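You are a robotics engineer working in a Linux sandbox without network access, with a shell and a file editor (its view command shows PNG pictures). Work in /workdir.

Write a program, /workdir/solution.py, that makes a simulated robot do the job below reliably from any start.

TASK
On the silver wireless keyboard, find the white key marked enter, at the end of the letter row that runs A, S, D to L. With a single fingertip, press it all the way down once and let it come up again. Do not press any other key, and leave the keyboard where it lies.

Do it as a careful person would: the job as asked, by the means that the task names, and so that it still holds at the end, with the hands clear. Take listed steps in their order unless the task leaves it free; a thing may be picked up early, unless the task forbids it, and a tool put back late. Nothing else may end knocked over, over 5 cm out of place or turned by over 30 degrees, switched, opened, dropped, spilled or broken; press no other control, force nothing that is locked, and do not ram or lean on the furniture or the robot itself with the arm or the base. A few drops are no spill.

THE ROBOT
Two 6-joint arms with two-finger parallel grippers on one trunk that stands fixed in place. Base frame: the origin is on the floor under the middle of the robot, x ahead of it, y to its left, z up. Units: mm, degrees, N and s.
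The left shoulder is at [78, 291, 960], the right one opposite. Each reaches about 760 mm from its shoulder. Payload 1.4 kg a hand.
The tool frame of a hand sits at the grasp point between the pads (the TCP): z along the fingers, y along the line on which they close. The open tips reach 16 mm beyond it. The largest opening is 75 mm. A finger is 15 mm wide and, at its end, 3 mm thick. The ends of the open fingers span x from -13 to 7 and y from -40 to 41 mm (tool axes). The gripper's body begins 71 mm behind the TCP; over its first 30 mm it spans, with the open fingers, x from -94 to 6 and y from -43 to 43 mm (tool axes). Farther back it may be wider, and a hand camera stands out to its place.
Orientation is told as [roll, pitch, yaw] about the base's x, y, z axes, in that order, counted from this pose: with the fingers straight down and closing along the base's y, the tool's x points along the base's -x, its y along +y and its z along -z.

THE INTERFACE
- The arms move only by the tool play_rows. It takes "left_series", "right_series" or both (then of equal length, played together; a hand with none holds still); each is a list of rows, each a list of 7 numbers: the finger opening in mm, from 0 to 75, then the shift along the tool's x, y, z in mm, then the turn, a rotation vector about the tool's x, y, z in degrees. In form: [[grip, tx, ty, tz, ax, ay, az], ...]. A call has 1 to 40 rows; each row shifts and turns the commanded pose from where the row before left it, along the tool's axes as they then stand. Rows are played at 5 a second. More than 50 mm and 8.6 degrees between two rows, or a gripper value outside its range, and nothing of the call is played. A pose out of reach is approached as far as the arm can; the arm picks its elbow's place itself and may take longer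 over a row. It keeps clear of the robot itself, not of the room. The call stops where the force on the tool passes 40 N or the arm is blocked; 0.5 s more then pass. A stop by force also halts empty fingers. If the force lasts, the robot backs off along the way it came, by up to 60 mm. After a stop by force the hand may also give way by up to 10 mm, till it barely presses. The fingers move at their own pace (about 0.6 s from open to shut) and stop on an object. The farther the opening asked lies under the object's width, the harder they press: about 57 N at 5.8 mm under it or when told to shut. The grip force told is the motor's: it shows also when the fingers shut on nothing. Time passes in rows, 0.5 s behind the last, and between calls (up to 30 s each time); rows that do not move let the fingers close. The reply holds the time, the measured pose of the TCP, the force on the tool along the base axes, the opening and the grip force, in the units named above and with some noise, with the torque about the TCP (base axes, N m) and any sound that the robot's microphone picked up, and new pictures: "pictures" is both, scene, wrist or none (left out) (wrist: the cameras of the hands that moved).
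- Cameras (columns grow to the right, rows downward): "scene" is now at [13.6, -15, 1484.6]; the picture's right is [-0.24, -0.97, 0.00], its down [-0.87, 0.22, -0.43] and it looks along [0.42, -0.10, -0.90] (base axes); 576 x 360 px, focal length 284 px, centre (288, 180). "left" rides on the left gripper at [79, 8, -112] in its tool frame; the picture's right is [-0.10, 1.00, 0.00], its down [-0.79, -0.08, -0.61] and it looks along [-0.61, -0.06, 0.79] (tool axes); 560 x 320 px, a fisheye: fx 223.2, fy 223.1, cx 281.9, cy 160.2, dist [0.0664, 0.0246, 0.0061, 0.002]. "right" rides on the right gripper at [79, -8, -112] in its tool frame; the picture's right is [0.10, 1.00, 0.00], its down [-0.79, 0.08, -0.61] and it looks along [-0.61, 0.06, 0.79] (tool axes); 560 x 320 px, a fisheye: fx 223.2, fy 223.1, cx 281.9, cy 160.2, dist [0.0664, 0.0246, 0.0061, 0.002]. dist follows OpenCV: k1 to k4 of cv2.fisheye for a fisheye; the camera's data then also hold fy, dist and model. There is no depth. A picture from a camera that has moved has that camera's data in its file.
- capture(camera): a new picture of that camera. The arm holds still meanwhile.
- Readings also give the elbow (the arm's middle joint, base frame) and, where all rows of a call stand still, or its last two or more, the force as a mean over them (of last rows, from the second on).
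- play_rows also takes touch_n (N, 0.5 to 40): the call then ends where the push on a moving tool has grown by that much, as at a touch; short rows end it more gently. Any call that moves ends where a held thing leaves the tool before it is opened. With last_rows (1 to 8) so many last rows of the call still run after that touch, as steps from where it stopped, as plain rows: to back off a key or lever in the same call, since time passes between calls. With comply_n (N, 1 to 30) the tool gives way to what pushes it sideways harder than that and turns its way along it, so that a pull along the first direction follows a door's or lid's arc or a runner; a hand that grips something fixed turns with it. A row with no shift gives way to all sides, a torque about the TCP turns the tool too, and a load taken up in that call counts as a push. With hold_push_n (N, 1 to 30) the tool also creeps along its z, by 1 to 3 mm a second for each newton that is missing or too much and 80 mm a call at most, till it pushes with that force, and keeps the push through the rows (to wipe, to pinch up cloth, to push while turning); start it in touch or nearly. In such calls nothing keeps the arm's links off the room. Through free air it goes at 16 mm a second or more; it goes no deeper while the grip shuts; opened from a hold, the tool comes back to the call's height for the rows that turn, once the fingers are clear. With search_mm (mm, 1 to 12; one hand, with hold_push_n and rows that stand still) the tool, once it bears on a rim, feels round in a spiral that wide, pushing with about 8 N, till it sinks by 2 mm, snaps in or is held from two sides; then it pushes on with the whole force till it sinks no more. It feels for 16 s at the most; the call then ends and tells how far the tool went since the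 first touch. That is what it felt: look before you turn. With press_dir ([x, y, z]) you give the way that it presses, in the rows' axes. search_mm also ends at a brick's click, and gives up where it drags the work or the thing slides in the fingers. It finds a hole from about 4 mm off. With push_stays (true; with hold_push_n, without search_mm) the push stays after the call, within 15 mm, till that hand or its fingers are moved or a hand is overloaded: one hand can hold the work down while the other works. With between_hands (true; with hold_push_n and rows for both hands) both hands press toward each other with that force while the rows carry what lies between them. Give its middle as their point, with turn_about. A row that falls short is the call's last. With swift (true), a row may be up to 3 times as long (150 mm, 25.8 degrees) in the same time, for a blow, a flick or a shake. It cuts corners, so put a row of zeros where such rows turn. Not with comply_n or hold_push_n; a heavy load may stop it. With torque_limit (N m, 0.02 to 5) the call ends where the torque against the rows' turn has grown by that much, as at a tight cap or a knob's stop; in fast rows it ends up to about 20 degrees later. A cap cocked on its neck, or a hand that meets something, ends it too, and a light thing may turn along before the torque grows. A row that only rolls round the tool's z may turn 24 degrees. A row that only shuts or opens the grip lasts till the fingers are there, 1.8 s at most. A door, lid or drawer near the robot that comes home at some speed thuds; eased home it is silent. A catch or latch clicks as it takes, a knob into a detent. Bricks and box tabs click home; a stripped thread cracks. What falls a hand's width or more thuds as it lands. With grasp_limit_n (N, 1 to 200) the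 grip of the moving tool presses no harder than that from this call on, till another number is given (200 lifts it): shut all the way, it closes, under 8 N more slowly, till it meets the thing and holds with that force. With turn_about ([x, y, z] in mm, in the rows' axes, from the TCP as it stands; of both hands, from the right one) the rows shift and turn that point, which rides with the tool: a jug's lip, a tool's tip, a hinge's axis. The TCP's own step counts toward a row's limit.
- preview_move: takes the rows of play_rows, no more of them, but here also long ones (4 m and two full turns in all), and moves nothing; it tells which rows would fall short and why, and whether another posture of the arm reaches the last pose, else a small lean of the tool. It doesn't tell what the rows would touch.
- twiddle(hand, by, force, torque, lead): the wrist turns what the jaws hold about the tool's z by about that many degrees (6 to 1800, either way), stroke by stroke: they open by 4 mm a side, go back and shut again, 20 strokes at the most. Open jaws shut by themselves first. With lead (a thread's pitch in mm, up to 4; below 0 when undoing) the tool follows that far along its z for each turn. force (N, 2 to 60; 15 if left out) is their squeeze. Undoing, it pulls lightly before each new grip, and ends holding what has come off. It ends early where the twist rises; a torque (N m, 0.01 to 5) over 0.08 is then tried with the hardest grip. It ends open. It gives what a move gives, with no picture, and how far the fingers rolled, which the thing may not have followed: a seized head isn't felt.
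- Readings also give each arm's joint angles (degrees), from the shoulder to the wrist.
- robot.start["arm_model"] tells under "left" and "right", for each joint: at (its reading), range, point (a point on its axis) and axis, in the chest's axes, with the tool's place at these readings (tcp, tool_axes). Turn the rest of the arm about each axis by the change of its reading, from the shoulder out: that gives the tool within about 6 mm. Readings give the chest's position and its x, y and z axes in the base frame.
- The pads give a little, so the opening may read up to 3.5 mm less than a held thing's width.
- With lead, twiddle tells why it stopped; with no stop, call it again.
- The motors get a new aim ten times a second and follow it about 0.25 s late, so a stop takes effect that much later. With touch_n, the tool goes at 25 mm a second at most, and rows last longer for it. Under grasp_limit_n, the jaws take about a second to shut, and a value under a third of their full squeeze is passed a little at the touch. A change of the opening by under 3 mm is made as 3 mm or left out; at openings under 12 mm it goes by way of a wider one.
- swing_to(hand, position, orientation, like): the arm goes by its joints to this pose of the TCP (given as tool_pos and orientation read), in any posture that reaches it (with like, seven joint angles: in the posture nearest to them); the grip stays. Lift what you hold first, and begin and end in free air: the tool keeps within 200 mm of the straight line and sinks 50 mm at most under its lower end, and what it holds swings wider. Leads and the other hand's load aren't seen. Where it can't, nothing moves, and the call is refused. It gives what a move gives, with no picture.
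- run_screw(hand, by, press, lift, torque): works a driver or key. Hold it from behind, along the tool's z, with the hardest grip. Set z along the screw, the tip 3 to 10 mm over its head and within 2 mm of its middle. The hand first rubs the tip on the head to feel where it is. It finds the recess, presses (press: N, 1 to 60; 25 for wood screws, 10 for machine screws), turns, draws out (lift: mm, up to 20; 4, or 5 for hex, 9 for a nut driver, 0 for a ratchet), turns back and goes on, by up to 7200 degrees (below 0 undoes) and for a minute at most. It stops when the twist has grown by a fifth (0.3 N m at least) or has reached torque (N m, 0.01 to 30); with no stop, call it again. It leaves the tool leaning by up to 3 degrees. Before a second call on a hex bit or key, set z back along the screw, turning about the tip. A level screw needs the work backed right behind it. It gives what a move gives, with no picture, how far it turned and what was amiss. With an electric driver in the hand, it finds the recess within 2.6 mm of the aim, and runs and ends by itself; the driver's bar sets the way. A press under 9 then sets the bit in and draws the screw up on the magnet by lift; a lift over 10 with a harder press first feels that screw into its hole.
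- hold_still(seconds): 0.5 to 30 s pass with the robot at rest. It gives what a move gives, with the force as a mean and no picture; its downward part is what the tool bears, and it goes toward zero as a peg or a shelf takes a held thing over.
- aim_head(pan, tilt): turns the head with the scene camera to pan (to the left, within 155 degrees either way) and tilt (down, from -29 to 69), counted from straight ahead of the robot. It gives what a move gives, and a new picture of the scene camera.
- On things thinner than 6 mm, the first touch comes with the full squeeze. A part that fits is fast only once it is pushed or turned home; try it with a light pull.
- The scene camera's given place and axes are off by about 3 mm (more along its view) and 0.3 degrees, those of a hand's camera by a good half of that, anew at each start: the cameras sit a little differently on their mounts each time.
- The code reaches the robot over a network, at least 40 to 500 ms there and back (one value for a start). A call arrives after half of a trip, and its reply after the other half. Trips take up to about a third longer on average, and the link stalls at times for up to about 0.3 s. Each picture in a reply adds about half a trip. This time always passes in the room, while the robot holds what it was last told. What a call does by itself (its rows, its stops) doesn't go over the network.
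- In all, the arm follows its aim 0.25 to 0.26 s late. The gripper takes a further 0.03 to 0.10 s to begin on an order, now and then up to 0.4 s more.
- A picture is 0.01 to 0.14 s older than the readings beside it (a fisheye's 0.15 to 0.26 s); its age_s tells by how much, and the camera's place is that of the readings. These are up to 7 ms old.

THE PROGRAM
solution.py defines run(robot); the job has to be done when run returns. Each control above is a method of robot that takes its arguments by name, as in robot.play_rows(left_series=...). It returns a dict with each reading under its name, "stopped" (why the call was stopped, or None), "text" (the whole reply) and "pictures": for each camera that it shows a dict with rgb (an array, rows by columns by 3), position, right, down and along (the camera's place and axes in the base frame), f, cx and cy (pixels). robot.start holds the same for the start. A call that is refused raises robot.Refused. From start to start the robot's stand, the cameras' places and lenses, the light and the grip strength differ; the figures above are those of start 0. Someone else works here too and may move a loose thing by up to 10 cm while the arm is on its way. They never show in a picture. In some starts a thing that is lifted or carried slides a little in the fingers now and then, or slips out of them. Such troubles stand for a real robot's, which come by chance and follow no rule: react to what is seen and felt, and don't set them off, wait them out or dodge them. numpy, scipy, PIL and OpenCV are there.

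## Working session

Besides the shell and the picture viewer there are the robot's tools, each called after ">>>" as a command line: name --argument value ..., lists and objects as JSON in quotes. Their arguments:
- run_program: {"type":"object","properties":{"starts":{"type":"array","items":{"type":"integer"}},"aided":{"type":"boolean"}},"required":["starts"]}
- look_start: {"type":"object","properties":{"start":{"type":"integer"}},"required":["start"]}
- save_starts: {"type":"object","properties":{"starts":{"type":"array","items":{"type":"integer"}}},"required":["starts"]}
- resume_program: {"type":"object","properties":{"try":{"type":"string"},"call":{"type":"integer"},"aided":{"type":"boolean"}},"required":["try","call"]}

Start 0 reads:
t: 0.0
left_tool_pos: [299.1, 149.4, 983.4]
left_orientation: [0.1, -0.4, -0.2]
left_wrist_force: [0.6, -0.8, 0.0]
left_wrist_torque: [0.03, 0.02, 0.01]
left_opening: 74.9
left_finger_force: 0.0
left_joint angles: [28.1, 10.4, 0.0, 92.4, 76.9, 90.3, 28.0]
left_elbow: [120.1, 268.0, 1219.9]
right_tool_pos: [288.7, -167.3, 984.8]
right_orientation: [0.5, -0.2, 0.0]
right_wrist_force: [0.1, -0.9, -0.1]
right_wrist_torque: [0.0, 0.01, 0.03]
right_opening: 74.9
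right_finger_force: 0.0
right_joint angles: [25.7, 6.4, 0.0, 96.7, 76.5, 89.6, 25.7]
right_elbow: [104.9, -279.1, 1221.7]
chest position: [0.1, -0.0, 959.9]
chest axes: [[1.0, -0.0002, 0.0], [0.0002, 1.0, 0.0], [0.0, 0.0, 1.0]]
head pan, tilt: [-14.0, 64.4]
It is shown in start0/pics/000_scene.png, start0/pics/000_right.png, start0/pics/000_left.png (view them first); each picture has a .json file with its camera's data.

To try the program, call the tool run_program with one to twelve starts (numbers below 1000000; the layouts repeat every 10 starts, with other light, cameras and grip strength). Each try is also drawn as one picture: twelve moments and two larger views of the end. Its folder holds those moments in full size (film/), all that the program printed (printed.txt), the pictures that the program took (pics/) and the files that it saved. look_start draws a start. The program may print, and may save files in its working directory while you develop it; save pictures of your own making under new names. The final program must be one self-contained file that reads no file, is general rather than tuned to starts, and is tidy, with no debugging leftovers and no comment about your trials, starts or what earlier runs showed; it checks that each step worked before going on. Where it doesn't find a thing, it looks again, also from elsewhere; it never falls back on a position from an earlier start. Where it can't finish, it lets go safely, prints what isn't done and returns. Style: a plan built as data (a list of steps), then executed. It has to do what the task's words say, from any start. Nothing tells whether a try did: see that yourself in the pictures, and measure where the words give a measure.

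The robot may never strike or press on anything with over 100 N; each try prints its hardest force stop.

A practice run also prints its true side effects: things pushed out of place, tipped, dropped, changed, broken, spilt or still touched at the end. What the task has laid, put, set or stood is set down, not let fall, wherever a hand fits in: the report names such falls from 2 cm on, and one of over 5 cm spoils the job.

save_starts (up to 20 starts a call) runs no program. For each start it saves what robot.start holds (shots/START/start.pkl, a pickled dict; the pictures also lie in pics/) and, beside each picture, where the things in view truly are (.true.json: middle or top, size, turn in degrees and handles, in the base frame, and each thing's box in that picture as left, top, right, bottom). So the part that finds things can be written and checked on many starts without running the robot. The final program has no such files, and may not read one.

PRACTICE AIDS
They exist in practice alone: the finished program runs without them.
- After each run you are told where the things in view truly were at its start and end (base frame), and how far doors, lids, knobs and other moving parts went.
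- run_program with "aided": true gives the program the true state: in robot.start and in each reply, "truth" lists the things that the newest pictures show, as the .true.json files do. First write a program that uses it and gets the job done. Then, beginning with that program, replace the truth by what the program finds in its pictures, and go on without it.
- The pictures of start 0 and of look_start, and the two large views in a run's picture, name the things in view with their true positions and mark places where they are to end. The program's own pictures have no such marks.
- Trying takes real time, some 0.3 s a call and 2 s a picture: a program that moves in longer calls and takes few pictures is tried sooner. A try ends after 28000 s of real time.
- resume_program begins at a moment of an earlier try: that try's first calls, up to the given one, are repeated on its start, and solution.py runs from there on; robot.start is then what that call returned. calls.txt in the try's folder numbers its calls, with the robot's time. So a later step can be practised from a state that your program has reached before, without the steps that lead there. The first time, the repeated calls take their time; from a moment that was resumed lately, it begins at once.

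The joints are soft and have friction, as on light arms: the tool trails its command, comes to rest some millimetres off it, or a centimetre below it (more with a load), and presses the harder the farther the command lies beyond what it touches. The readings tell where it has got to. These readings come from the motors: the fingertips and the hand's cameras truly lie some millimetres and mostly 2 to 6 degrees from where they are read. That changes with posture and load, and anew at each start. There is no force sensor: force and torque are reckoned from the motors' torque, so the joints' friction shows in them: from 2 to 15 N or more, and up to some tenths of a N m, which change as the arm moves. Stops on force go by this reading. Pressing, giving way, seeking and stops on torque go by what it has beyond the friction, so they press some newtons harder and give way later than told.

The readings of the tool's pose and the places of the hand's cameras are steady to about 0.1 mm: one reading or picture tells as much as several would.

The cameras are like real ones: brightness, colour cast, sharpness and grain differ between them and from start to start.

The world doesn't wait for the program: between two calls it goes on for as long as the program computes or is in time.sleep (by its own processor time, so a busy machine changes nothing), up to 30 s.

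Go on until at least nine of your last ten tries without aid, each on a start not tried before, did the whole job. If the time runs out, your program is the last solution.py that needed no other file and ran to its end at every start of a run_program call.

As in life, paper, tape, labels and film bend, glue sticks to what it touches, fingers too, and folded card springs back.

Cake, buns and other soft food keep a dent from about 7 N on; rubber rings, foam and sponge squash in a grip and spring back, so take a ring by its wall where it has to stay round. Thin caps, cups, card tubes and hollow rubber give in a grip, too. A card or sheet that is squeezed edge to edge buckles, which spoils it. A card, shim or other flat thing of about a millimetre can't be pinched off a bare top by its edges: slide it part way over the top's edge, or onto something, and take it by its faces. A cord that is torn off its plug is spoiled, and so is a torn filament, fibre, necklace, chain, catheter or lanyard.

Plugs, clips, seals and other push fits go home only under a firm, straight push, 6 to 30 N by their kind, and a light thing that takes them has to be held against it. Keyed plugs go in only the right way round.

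```bash
cd /workdir; ls -laR . | head -50; cat start0/pics/*.json; nproc; python3 -c "import cv2, scipy, numpy; print(cv2.__version__, scipy.__version__, numpy.__version__)"; pip list 2>/dev/null
```

```text
.:
total 16
drwxr-xr-x  4 agent agent 4096 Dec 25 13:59 .
drwxr-xr-x 22 root  root  4096 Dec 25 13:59 ..
drwxr-xr-x  2 agent agent 4096 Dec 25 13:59 pics
drwxr-xr-x  3 agent agent 4096 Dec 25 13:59 start0

./pics:
total 8
drwxr-xr-x 2 agent agent 4096 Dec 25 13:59 .
drwxr-xr-x 4 agent agent 4096 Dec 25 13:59 ..

./start0:
total 12
drwxr-xr-x 3 agent agent 4096 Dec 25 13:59 .
drwxr-xr-x 4 agent agent 4096 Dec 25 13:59 ..
drwxr-xr-x 2 agent agent 4096 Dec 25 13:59 pics

./start0/pics:
total 832
drwxr-xr-x 2 agent agent   4096 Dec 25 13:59 .
drwxr-xr-x 3 agent agent   4096 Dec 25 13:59 ..
-rw-r--r-- 1 agent agent    269 Jan  1  1970 000_left.json
-rw-r--r-- 1 agent agent 267625 Jan  1  1970 000_left.png
-rw-r--r-- 1 agent agent    269 Jan  1  1970 000_right.json
-rw-r--r-- 1 agent agent 267667 Jan  1  1970 000_right.png
-rw-r--r-- 1 agent agent    193 Jan  1  1970 000_scene.json
-rw-r--r-- 1 agent agent 287969 Jan  1  1970 000_scene.png
{"position": [219.6, 157.8, 1095.0], "right": [0.1007, 0.995, 0.0029], "down": [0.7827, -0.081, 0.6171], "along": [0.6142, -0.0599, -0.7869], "f": 223.2, "cx": 281.9, "cy": 160.2, "fy": 223.1, "dist": [0.0664, 0.0246, 0.0061, 0.002], "model": "fisheye", "age_s": 0.156}{"position": [209.1, -176.5, 1097.1], "right": [-0.097, 0.9953, 0.009], "down": [0.7851, 0.0709, 0.6153], "along": [0.6117, 0.0667, -0.7883], "f": 223.2, "cx": 281.9, "cy": 160.2, "fy": 223.1, "dist": [0.0664, 0.0246, 0.0061, 0.002], "model": "fisheye", "age_s": 0.194}{"position": [13.6, -15.0, 1484.6], "right": [-0.2429, -0.97, 0.0], "down": [-0.8749, 0.2191, -0.4319], "along":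 [0.419, -0.1049, -0.9019], "f": 284.4, "cx": 288.0, "cy": 180.0, "age_s": 0.044}2
4.12.0 1.16.1 2.3.5
```

View /workdir/start0/pics/000_scene.png

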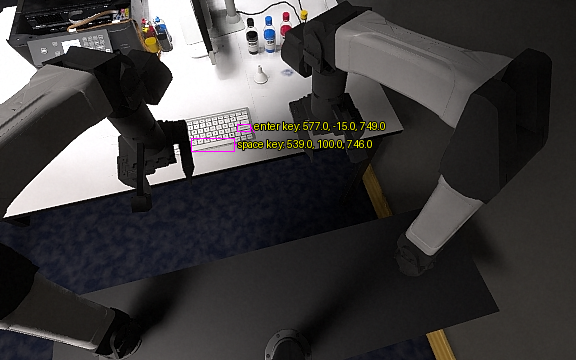

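View /workdir/start0/pics/000_right.png

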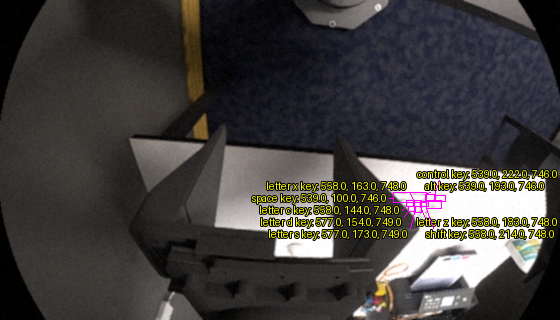

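View /workdir/start0/pics/000_left.png

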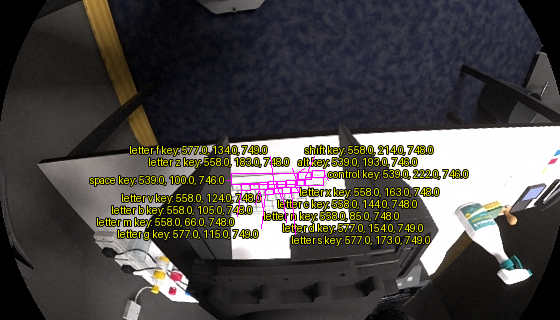

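>>> save_starts --starts '[0,1,2,3,4,5,6,7,8,9,10,11,12,13,14,15,16,17,18,19]'

```text
shots/0: start.pkl, pics/000_scene.true.json, pics/000_right.true.json, pics/000_left.true.json
shots/1: start.pkl, pics/000_scene.true.json, pics/000_right.true.json, pics/000_left.true.json
shots/2: start.pkl, pics/000_scene.true.json, pics/000_right.true.json, pics/000_left.true.json
shots/3: start.pkl, pics/000_scene.true.json, pics/000_right.true.json, pics/000_left.true.json
shots/4: start.pkl, pics/000_scene.true.json, pics/000_right.true.json, pics/000_left.true.json
shots/5: start.pkl, pics/000_scene.true.json, pics/000_right.true.json, pics/000_left.true.json
shots/6: start.pkl, pics/000_scene.true.json, pics/000_right.true.json, pics/000_left.true.json
shots/7: start.pkl, pics/000_scene.true.json, pics/000_right.true.json, pics/000_left.true.json
shots/8: start.pkl, pics/000_scene.true.json, pics/000_right.true.json, pics/000_left.true.json
shots/9: start.pkl, pics/000_scene.true.json, pics/000_right.true.json, pics/000_left.true.json
shots/10: start.pkl, pics/000_scene.true.json, pics/000_right.true.json, pics/000_left.true.json
shots/11: start.pkl, pics/000_scene.true.json, pics/000_right.true.json, pics/000_left.true.json
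shots/12: start.pkl, pics/000_scene.true.json, pics/000_right.true.json, pics/000_left.true.json
shots/13: start.pkl, pics/000_scene.true.json, pics/000_right.true.json, pics/000_left.true.json
shots/14: start.pkl, pics/000_scene.true.json, pics/000_right.true.json, pics/000_left.true.json
shots/15: start.pkl, pics/000_scene.true.json, pics/000_right.true.json, pics/000_left.true.json
shots/16: start.pkl, pics/000_scene.true.json, pics/000_right.true.json, pics/000_left.true.json
shots/17: start.pkl, pics/000_scene.true.json, pics/000_right.true.json, pics/000_left.true.json
shots/18: start.pkl, pics/000_scene.true.json, pics/000_right.true.json, pics/000_left.true.json
shots/19: start.pkl, pics/000_scene.true.json, pics/000_right.true.json, pics/000_left.true.json
```

```bash
cd /workdir; ls shots/0 shots/0/pics; cat shots/0/pics/000_scene.true.json | head -c 2500; echo; python3 -c "
import pickle, json, numpy as np
s=pickle.load(open('shots/0/start.pkl','rb'))
for k,v in s.items():
    if k!='pictures': print(k, v)
for c,p in s['pictures'].items():
    print(c,{k:(v if k!='rgb' else v.shape) for k,v in p.items()})
"
python3 -c "
import cv2, numpy as np
ims=[cv2.imread(f'shots/{i}/pics/000_scene.png') for i in range(12)]
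cv2.imwrite('m_scene.png', np.vstack([np.hstack(ims[i*3:i*3+3]) for i in range(4)]))
"
```

```text
shots/0:
pics
start.pkl

shots/0/pics:
000_left.json
000_left.png
000_left.true.json
000_right.json
000_right.png
000_right.true.json
000_scene.json
000_scene.png
000_scene.true.json
{"time_s": 0.0, "things": [{"name": "enter key", "centre": [577.0, -15.0, 749.0], "handles": [[577.0, -15.0, 751.0]], "moves": "slides", "axis": [0.07, 0.0, -1.0], "now": -0.0, "shut_open": [0.0, 2.0], "box": [237, 124, 250, 131]}, {"name": "alt key", "centre": [539.0, 193.0, 746.0], "handles": [[539.0, 193.0, 748.0]], "moves": "slides", "axis": [0.07, 0.0, -1.0], "now": -0.0, "shut_open": [0.0, 2.0]}, {"name": "space key", "centre": [539.0, 100.0, 746.0], "handles": [[539.0, 100.0, 748.0]], "moves": "slides", "axis": [0.07, 0.0, -1.0], "now": -0.0, "shut_open": [0.0, 2.0], "box": [191, 138, 234, 151]}, {"name": "control key", "centre": [539.0, 222.0, 746.0], "handles": [[539.0, 222.0, 748.0]], "moves": "slides", "axis": [0.07, 0.0, -1.0], "now": -0.0, "shut_open": [0.0, 2.0]}, {"name": "letter c key", "centre": [558.0, 144.0, 748.0], "handles": [[558.0, 144.0, 749.0]], "moves": "slides", "axis": [0.07, 0.0, -1.0], "now": -0.0, "shut_open": [0.0, 2.0]}, {"name": "letter x key", "centre": [558.0, 163.0, 748.0], "handles": [[558.0, 163.0, 749.0]], "moves": "slides", "axis": [0.07, 0.0, -1.0], "now": -0.0, "shut_open": [0.0, 2.0]}, {"name": "letter v key", "centre": [558.0, 124.0, 748.0], "handles": [[558.0, 124.0, 749.0]], "moves": "slides", "axis": [0.07, 0.0, -1.0], "now": -0.0, "shut_open": [0.0, 2.0]}, {"name": "letter z key", "centre": [558.0, 183.0, 748.0], "handles": [[558.0, 183.0, 749.0]], "moves": "slides", "axis": [0.07, 0.0, -1.0], "now": -0.0, "shut_open": [0.0, 2.0]}, {"name": "letter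 b key", "centre": [558.0, 105.0, 748.0], "handles": [[558.0, 105.0, 749.0]], "moves": "slides", "axis": [0.07, 0.0, -1.0], "now": -0.0, "shut_open": [0.0, 2.0]}, {"name": "shift key", "centre": [558.0, 214.0, 748.0], "handles": [[558.0, 214.0, 749.0]], "moves": "slides", "axis": [0.07, 0.0, -1.0], "now": -0.0, "shut_open": [0.0, 2.0]}, {"name": "letter n key", "centre": [558.0, 85.0, 748.0], "handles": [[558.0, 85.0, 749.0]], "moves": "slides", "axis": [0.07, 0.0, -1.0], "now": -0.0, "shut_open": [0.0, 2.0]}, {"name": "letter m key", "centre": [558.0, 66.0, 748.0], "handles": [[558.0, 66.0, 749.0]], "moves": "slides", "axis": [0.07, 0.0, -1.0], "now": -0.0, "shut_open": [0.0, 2.0]}, {"name": "letter d key", "centre": [577.0, 154.0, 749.0], "handles": [[577.0, 154.0, 751.0]], "moves": "slides", "axis": [0.07, 0.0, -1.0], "now": -0.0, "shut_open": [0.0, 2.0]}, {"name": "letter f key", "centre": [577.0, 134.0, 749.0], "handles": [[577.0, 134.0, 751.0]], "moves": "sli
stopped None
text t: 0.0
left_tool_pos: [299.1, 149.4, 983.4]
left_orientation: [0.1, -0.4, -0.2]
left_wrist_force: [0.6, -0.8, 0.0]
left_wrist_torque: [0.03, 0.02, 0.01]
left_opening: 74.9
left_finger_force: 0.0
left_joint angles: [28.1, 10.4, 0.0, 92.4, 76.9, 90.3, 28.0]
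left_elbow: [120.1, 268.0, 1219.9]
right_tool_pos: [288.7, -167.3, 984.8]
right_orientation: [0.5, -0.2, 0.0]
right_wrist_force: [0.1, -0.9, -0.1]
right_wrist_torque: [0.0, 0.01, 0.03]
right_opening: 74.9
right_finger_force: 0.0
right_joint angles: [25.7, 6.4, 0.0, 96.7, 76.5, 89.6, 25.7]
right_elbow: [104.9, -279.1, 1221.7]
chest position: [0.1, -0.0, 959.9]
chest axes: [[1.0, -0.0002, 0.0], [0.0002, 1.0, 0.0], [0.0, 0.0, 1.0]]
head pan, tilt: [-14.0, 64.4]
t 0.0
left_tool_pos [299.1, 149.4, 983.4]
left_orientation [0.1, -0.4, -0.2]
left_wrist_force [0.6, -0.8, 0.0]
left_wrist_torque [0.03, 0.02, 0.01]
left_opening 74.9
left_finger_force 0.0
left_joint angles [28.1, 10.4, 0.0, 92.4, 76.9, 90.3, 28.0]
left_elbow [120.1, 268.0, 1219.9]
right_tool_pos [288.7, -167.3, 984.8]
right_orientation [0.5, -0.2, 0.0]
right_wrist_force [0.1, -0.9, -0.1]
right_wrist_torque [0.0, 0.01, 0.03]
right_opening 74.9
right_finger_force 0.0
right_joint angles [25.7, 6.4, 0.0, 96.7, 76.5, 89.6, 25.7]
right_elbow [104.9, -279.1, 1221.7]
chest position [0.1, -0.0, 959.9]
chest axes [[1.0, -0.0002, 0.0], [0.0002, 1.0, 0.0], [0.0, 0.0, 1.0]]
head pan, tilt [-14.0, 64.4]
arm_model {'left': {'at': [28.12, 10.36, 0.0, 92.43, 76.95, 90.27, 27.97], 'range': [[-148.0, 173.0], [-88.0, 118.0], [0.0, 0.0], [2.0, 175.0], [-88.0, 88.0], [2.0, 178.0], [-118.0, 118.0]], 'point': [[60.0, 300.0, -40.9], [77.6, 290.6, 0.0], [77.6, 290.6, 0.0], [119.5, 268.2, 259.7], [341.9, 149.3, 264.0], [377.1, 130.5, 190.2], [342.5, 149.2, 154.7]], 'axis': [[0.0, 0.0, -1.0], [0.4714, 0.8819, 0.0], [0.0, 0.0, 0.0], [0.4714, 0.8819, 0.0], [0.4714, 0.8819, 0.0], [0.8819, -0.4714, 0.0046], [-0.0063, -0.002, 1.0]], 'slides': [False, False, False, False, False, False, False], 'tcp': [299.3, 149.6, 23.4], 'tool_axes': [[-1.0, 0.0027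, -0.0063], [0.0026, 1.0, 0.0021], [0.0063, 0.002, -1.0]]}, 'right': {'at': [25.73, 6.42, 0.0, 96.67, 76.53, 89.59, 25.72], 'range': [[-148.0, 173.0], [-88.0, 118.0], [0.0, 0.0], [2.0, 175.0], [-88.0, 88.0], [2.0, 178.0], [-118.0, 118.0]], 'point': [[60.0, -300.0, -40.9], [78.0, -291.3, 0.0], [78.0, -291.3, 0.0], [104.6, -278.5, 262.3], [331.8, -169.0, 265.3], [367.8, -151.6, 191.6], [332.4, -168.5, 156.0]], 'axis': [[0.0, 0.0, 1.0], [-0.4342, 0.9008, 0.0], [0.0, 0.0, 0.0], [-0.4342, 0.9008, 0.0], [-0.4342, 0.9008, 0.0], [-0.9008, -0.4341, -0.0067], [0.0029, 0.0094, -1.0]], 'slides': [False, False, False, False, False, False, False], 'tcp': [288.7, -167.2, 24.9], 'tool_axes': [[-1.0, -0.0002, -0.0029], [-0.0002, 1.0, 0.0094], [0.0029, 0.0094, -1.0]]}}
scene {'position': array([  13.6,  -15. , 1484.6]), 'right': array([-0.2429, -0.97  ,  0.    ]), 'down': array([-0.8749,  0.2191, -0.4319]), 'along': array([ 0.419 , -0.1049, -0.9019]), 'f': 284.4, 'cx': 288.0, 'cy': 180.0, 'age_s': 0.044, 'rgb': (360, 576, 3)}
right {'position': array([ 209.1, -176.5, 1097.1]), 'right': array([-0.097 ,  0.9953,  0.009 ]), 'down': array([0.7851, 0.0709, 0.6153]), 'along': array([ 0.6117,  0.0667, -0.7883]), 'f': 223.2, 'cx': 281.9, 'cy': 160.2, 'fy': 223.1, 'dist': array([0.0664, 0.0246, 0.0061, 0.002 ]), 'model': 'fisheye', 'age_s': 0.194, 'rgb': (320, 560, 3)}
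left {'position': array([ 219.6,  157.8, 1095. ]), 'right': array([0.1007, 0.995 , 0.0029]), 'down': array([ 0.7827, -0.081 ,  0.6171]), 'along': array([ 0.6142, -0.0599, -0.7869]), 'f': 223.2, 'cx': 281.9, 'cy': 160.2, 'fy': 223.1, 'dist': array([0.0664, 0.0246, 0.0061, 0.002 ]), 'model': 'fisheye', 'age_s': 0.156, 'rgb': (320, 560, 3)}
```

View /workdir/m_scene.png

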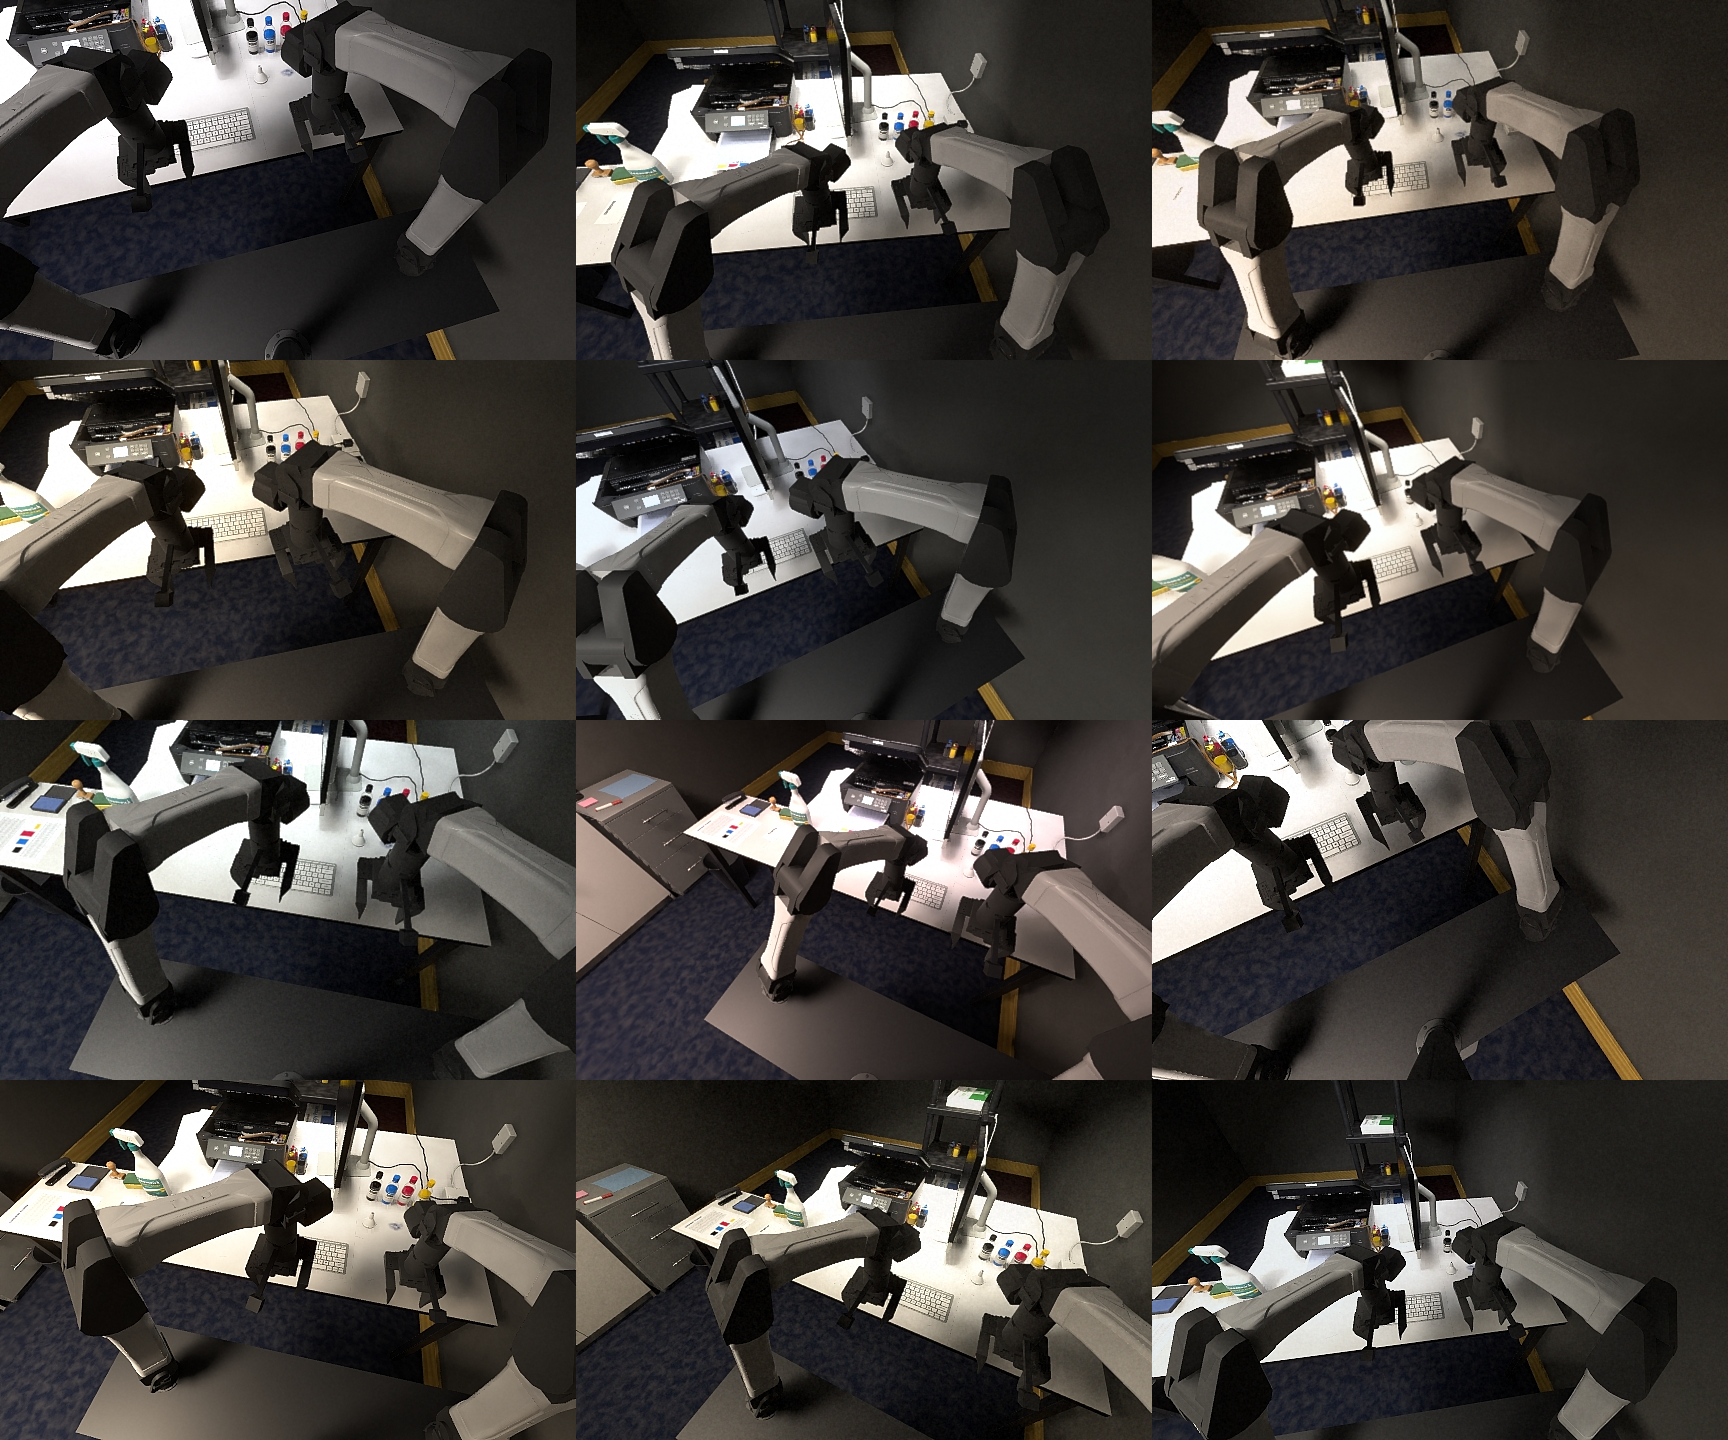

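```bash
cd /workdir; python3 -c "
import pickle, json, numpy as np
for i in range(20):
    s=pickle.load(open(f'shots/{i}/start.pkl','rb'))
    T={}
    for c in ['scene','left','right']:
        for t in json.load(open(f'shots/{i}/pics/000_{c}.true.json'))['things']:
            T[t['name']]=t
    p=s['pictures']
    print(i,len(T),T['enter key']['handles'],T['enter key']['axis'],T.get('space key',{}).get('handles'),T.get('control key',{}).get('handles'), s['head pan, tilt'], p['scene']['position'],p['scene']['f'],p['left']['f'],p['right']['f'], s['left_tool_pos'], s['right_tool_pos'], s['chest position'])
    if i==0:
        for n,t in T.items(): print('   ',n,{k:v for k,v in t.items() if k!='name'})
"
python3 -c "
import cv2, numpy as np
ims=[cv2.imread(f'shots/{i}/pics/000_{c}.png') for i in range(6) for c in ['left','right']]
cv2.imwrite('m_wrist.png', np.vstack([np.hstack(ims[i*3:i*3+3]) for i in range(4)]))
im=cv2.imread('shots/0/pics/000_scene.png')[80:180,150:310]
im2=cv2.imread('shots/8/pics/000_scene.png')[60:160,100:260]
cv2.imwrite('m_zoom.png', np.vstack([cv2.resize(i,None,fx=7,fy=7,interpolation=cv2.INTER_CUBIC) for i in (im,im2)]))
"
```

```text
0 16 [[577.0, -15.0, 751.0]] [0.07, 0.0, -1.0] [[539.0, 100.0, 748.0]] [[539.0, 222.0, 748.0]] [-14.0, 64.4] [  13.6  -15.  1484.6] 284.4 223.2 223.2 [299.1, 149.4, 983.4] [288.7, -167.3, 984.8] [0.1, -0.0, 959.9]
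    enter key {'centre': [577.0, -15.0, 749.0], 'handles': [[577.0, -15.0, 751.0]], 'moves': 'slides', 'axis': [0.07, 0.0, -1.0], 'now': -0.0, 'shut_open': [0.0, 2.0]}
    alt key {'centre': [539.0, 193.0, 746.0], 'handles': [[539.0, 193.0, 748.0]], 'moves': 'slides', 'axis': [0.07, 0.0, -1.0], 'now': -0.0, 'shut_open': [0.0, 2.0], 'box': [425, 194, 435, 201]}
    space key {'centre': [539.0, 100.0, 746.0], 'handles': [[539.0, 100.0, 748.0]], 'moves': 'slides', 'axis': [0.07, 0.0, -1.0], 'now': -0.0, 'shut_open': [0.0, 2.0], 'box': [393, 192, 426, 202]}
    control key {'centre': [539.0, 222.0, 746.0], 'handles': [[539.0, 222.0, 748.0]], 'moves': 'slides', 'axis': [0.07, 0.0, -1.0], 'now': -0.0, 'shut_open': [0.0, 2.0], 'box': [434, 195, 445, 201]}
    letter c key {'centre': [558.0, 144.0, 748.0], 'handles': [[558.0, 144.0, 749.0]], 'moves': 'slides', 'axis': [0.07, 0.0, -1.0], 'now': -0.0, 'shut_open': [0.0, 2.0], 'box': [406, 200, 414, 206]}
    letter x key {'centre': [558.0, 163.0, 748.0], 'handles': [[558.0, 163.0, 749.0]], 'moves': 'slides', 'axis': [0.07, 0.0, -1.0], 'now': -0.0, 'shut_open': [0.0, 2.0], 'box': [413, 200, 421, 206]}
    letter v key {'centre': [558.0, 124.0, 748.0], 'handles': [[558.0, 124.0, 749.0]], 'moves': 'slides', 'axis': [0.07, 0.0, -1.0], 'now': -0.0, 'shut_open': [0.0, 2.0]}
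    letter z key {'centre': [558.0, 183.0, 748.0], 'handles': [[558.0, 183.0, 749.0]], 'moves': 'slides', 'axis': [0.07, 0.0, -1.0], 'now': -0.0, 'shut_open': [0.0, 2.0], 'box': [420, 201, 428, 206]}
    letter b key {'centre': [558.0, 105.0, 748.0], 'handles': [[558.0, 105.0, 749.0]], 'moves': 'slides', 'axis': [0.07, 0.0, -1.0], 'now': -0.0, 'shut_open': [0.0, 2.0]}
    shift key {'centre': [558.0, 214.0, 748.0], 'handles': [[558.0, 214.0, 749.0]], 'moves': 'slides', 'axis': [0.07, 0.0, -1.0], 'now': -0.0, 'shut_open': [0.0, 2.0], 'box': [426, 200, 441, 208]}
    letter n key {'centre': [558.0, 85.0, 748.0], 'handles': [[558.0, 85.0, 749.0]], 'moves': 'slides', 'axis': [0.07, 0.0, -1.0], 'now': -0.0, 'shut_open': [0.0, 2.0]}
    letter m key {'centre': [558.0, 66.0, 748.0], 'handles': [[558.0, 66.0, 749.0]], 'moves': 'slides', 'axis': [0.07, 0.0, -1.0], 'now': -0.0, 'shut_open': [0.0, 2.0]}
    letter d key {'centre': [577.0, 154.0, 749.0], 'handles': [[577.0, 154.0, 751.0]], 'moves': 'slides', 'axis': [0.07, 0.0, -1.0], 'now': -0.0, 'shut_open': [0.0, 2.0], 'box': [408, 206, 415, 211]}
    letter f key {'centre': [577.0, 134.0, 749.0], 'handles': [[577.0, 134.0, 751.0]], 'moves': 'slides', 'axis': [0.07, 0.0, -1.0], 'now': -0.0, 'shut_open': [0.0, 2.0]}
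    letter s key {'centre': [577.0, 173.0, 749.0], 'handles': [[577.0, 173.0, 751.0]], 'moves': 'slides', 'axis': [0.07, 0.0, -1.0], 'now': -0.0, 'shut_open': [0.0, 2.0], 'box': [414, 206, 421, 212]}
    letter g key {'centre': [577.0, 115.0, 749.0], 'handles': [[577.0, 115.0, 751.0]], 'moves': 'slides', 'axis': [0.07, 0.0, -1.0], 'now': -0.0, 'shut_open': [0.0, 2.0]}
1 16 [[527.0, -65.0, 751.0]] [0.07, 0.0, -1.0] [[489.0, 50.0, 748.0]] [[489.0, 172.0, 748.0]] [-5.2, 50.7] [  30.    -6.9 1501.1] 261.0 223.2 223.2 [326.1, 68.5, 913.2] [351.3, -180.3, 912.6] [0.0, 0.1, 960.1]
2 16 [[527.0, -15.0, 751.0]] [0.07, 0.0, -1.0] [[489.0, 100.0, 748.0]] None [-8.9, 56.9] [  23.3  -10.9 1493.2] 236.1 223.2 223.2 [376.9, 113.2, 912.9] [356.2, -168.1, 952.1] [-0.1, -0.0, 960.0]
3 16 [[627.0, -15.0, 751.0]] [0.07, 0.0, -1.0] [[589.0, 100.0, 748.0]] [[589.0, 222.0, 748.0]] [-10.7, 54.7] [  25.1  -13.5 1496. ] 266.5 223.2 223.2 [303.9, 140.6, 980.9] [255.3, -97.5, 1010.8] [0.1, 0.0, 960.0]
4 16 [[577.0, -15.0, 751.0]] [0.07, 0.0, -1.0] [[539.0, 100.0, 748.0]] None [-24.8, 55.2] [  19.2  -30.2 1495.4] 226.0 223.2 223.2 [377.3, 113.8, 913.7] [252.3, -103.2, 1013.1] [0.0, -0.2, 960.0]
5 16 [[527.0, -65.0, 751.0]] [0.07, 0.0, -1.0] [[489.0, 50.0, 748.0]] [[489.0, 172.0, 748.0]] [-20.0, 51.8] [  24.7  -25.8 1499.7] 229.5 223.2 223.2 [257.9, 91.7, 1006.7] [296.2, -153.4, 1008.0] [-0.1, 0.1, 959.9]
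6 16 [[527.0, -15.0, 751.0]] [0.07, 0.0, -1.0] [[489.0, 100.0, 748.0]] [[489.0, 222.0, 748.0]] [10.8, 60.2] [  19.3   12.4 1489.3] 273.7 223.2 223.2 [312.1, 120.6, 978.9] [306.9, -131.3, 975.7] [-0.2, -0.0, 959.9]
7 16 [[627.0, -15.0, 751.0]] [0.07, 0.0, -1.0] [[589.0, 100.0, 748.0]] [[589.0, 222.0, 748.0]] [24.6, 55.1] [  19.6   30.  1495.6] 225.9 223.2 223.2 [375.0, 125.6, 913.3] [312.6, -113.2, 990.9] [0.1, -0.0, 960.0]
8 16 [[577.0, -15.0, 751.0]] [0.07, 0.0, -1.0] [[539.0, 100.0, 748.0]] None [-28.3, 68.6] [   3.5  -26.6 1480.3] 283.8 223.2 223.2 [315.6, 105.3, 938.8] [373.6, -126.6, 912.3] [0.1, -0.1, 959.8]
9 16 [[527.0, -65.0, 751.0]] [0.07, 0.0, -1.0] [[489.0, 50.0, 748.0]] None [12.0, 57.7] [  21.7   14.3 1492.3] 254.5 223.2 223.2 [260.6, 80.3, 998.7] [331.0, -215.5, 912.2] [-0.0, -0.0, 960.0]
10 16 [[577.0, -15.0, 751.0]] [0.07, 0.0, -1.0] [[539.0, 100.0, 748.0]] [[539.0, 222.0, 748.0]] [26.2, 46.5] [  25.8   35.4 1506.9] 244.1 223.2 223.2 [297.5, 153.6, 989.2] [302.0, -141.4, 970.0] [-0.1, -0.0, 960.0]
11 16 [[527.0, -65.0, 751.0]] [0.07, 0.0, -1.0] [[489.0, 50.0, 748.0]] [[489.0, 172.0, 748.0]] [-7.7, 44.7] [  34.8  -10.9 1509.4] 221.2 223.2 223.2 [318.5, 96.2, 962.0] [291.9, -162.4, 1013.0] [0.1, -0.1, 959.8]
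12 16 [[527.0, -15.0, 751.0]] [0.07, 0.0, -1.0] None None [-23.5, 46.8] [  27.3  -31.8 1506.6] 257.0 223.2 223.2 [260.5, 83.7, 1001.5] [363.7, -150.7, 912.3] [-0.1, 0.0, 960.0]
13 16 [[627.0, -15.0, 751.0]] [0.07, 0.0, -1.0] [[589.0, 100.0, 748.0]] [[589.0, 222.0, 748.0]] [0.0, 57.9] [  23.    0. 1492.] 282.5 223.2 223.2 [315.6, 110.6, 980.7] [358.7, -166.9, 912.9] [0.1, 0.0, 960.0]
14 16 [[577.0, -15.0, 751.0]] [0.07, 0.0, -1.0] None None [-10.0, 46.6] [  32.8  -13.9 1506.8] 231.1 223.2 223.2 [262.2, 74.3, 984.8] [368.1, -139.1, 939.8] [-0.1, 0.1, 960.1]
15 16 [[527.0, -65.0, 751.0]] [0.07, 0.0, -1.0] [[489.0, 50.0, 748.0]] [[489.0, 172.0, 748.0]] [11.4, 66.1] [  12.2   11.8 1482.9] 286.6 223.2 223.2 [327.5, 72.1, 912.5] [320.8, -229.2, 980.4] [-0.2, 0.1, 960.0]
16 16 [[527.0, -15.0, 751.0]] [0.07, 0.0, -1.0] [[489.0, 100.0, 748.0]] [[489.0, 222.0, 748.0]] [-24.6, 47.8] [  25.8  -32.8 1505.1] 294.5 223.2 223.2 [298.4, 151.4, 1008.8] [292.7, -160.2, 978.6] [-0.0, 0.0, 959.9]
17 16 [[627.0, -15.0, 751.0]] [0.07, 0.0, -1.0] [[589.0, 100.0, 748.0]] [[589.0, 222.0, 748.0]] [19.4, 48.6] [  27.9   25.9 1504.1] 267.3 223.2 223.2 [370.4, 138.9, 913.1] [303.5, -138.1, 974.5] [0.1, 0.1, 960.0]
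18 16 [[577.0, -15.0, 751.0]] [0.07, 0.0, -1.0] [[539.0, 100.0, 748.0]] [[539.0, 222.0, 748.0]] [-21.0, 41.9] [  32.1  -29.9 1513.6] 249.5 223.2 223.2 [314.6, 110.0, 967.6] [297.8, -149.9, 1010.0] [-0.1, -0.1, 960.0]
19 16 [[527.0, -65.0, 751.0]] [0.07, 0.0, -1.0] [[489.0, 50.0, 748.0]] [[489.0, 172.0, 748.0]] [-10.2, 59.3] [  20.4  -12.  1490.3] 223.6 223.2 223.2 [329.0, 66.0, 943.9] [293.0, -158.9, 1006.4] [0.1, -0.1, 960.1]
```

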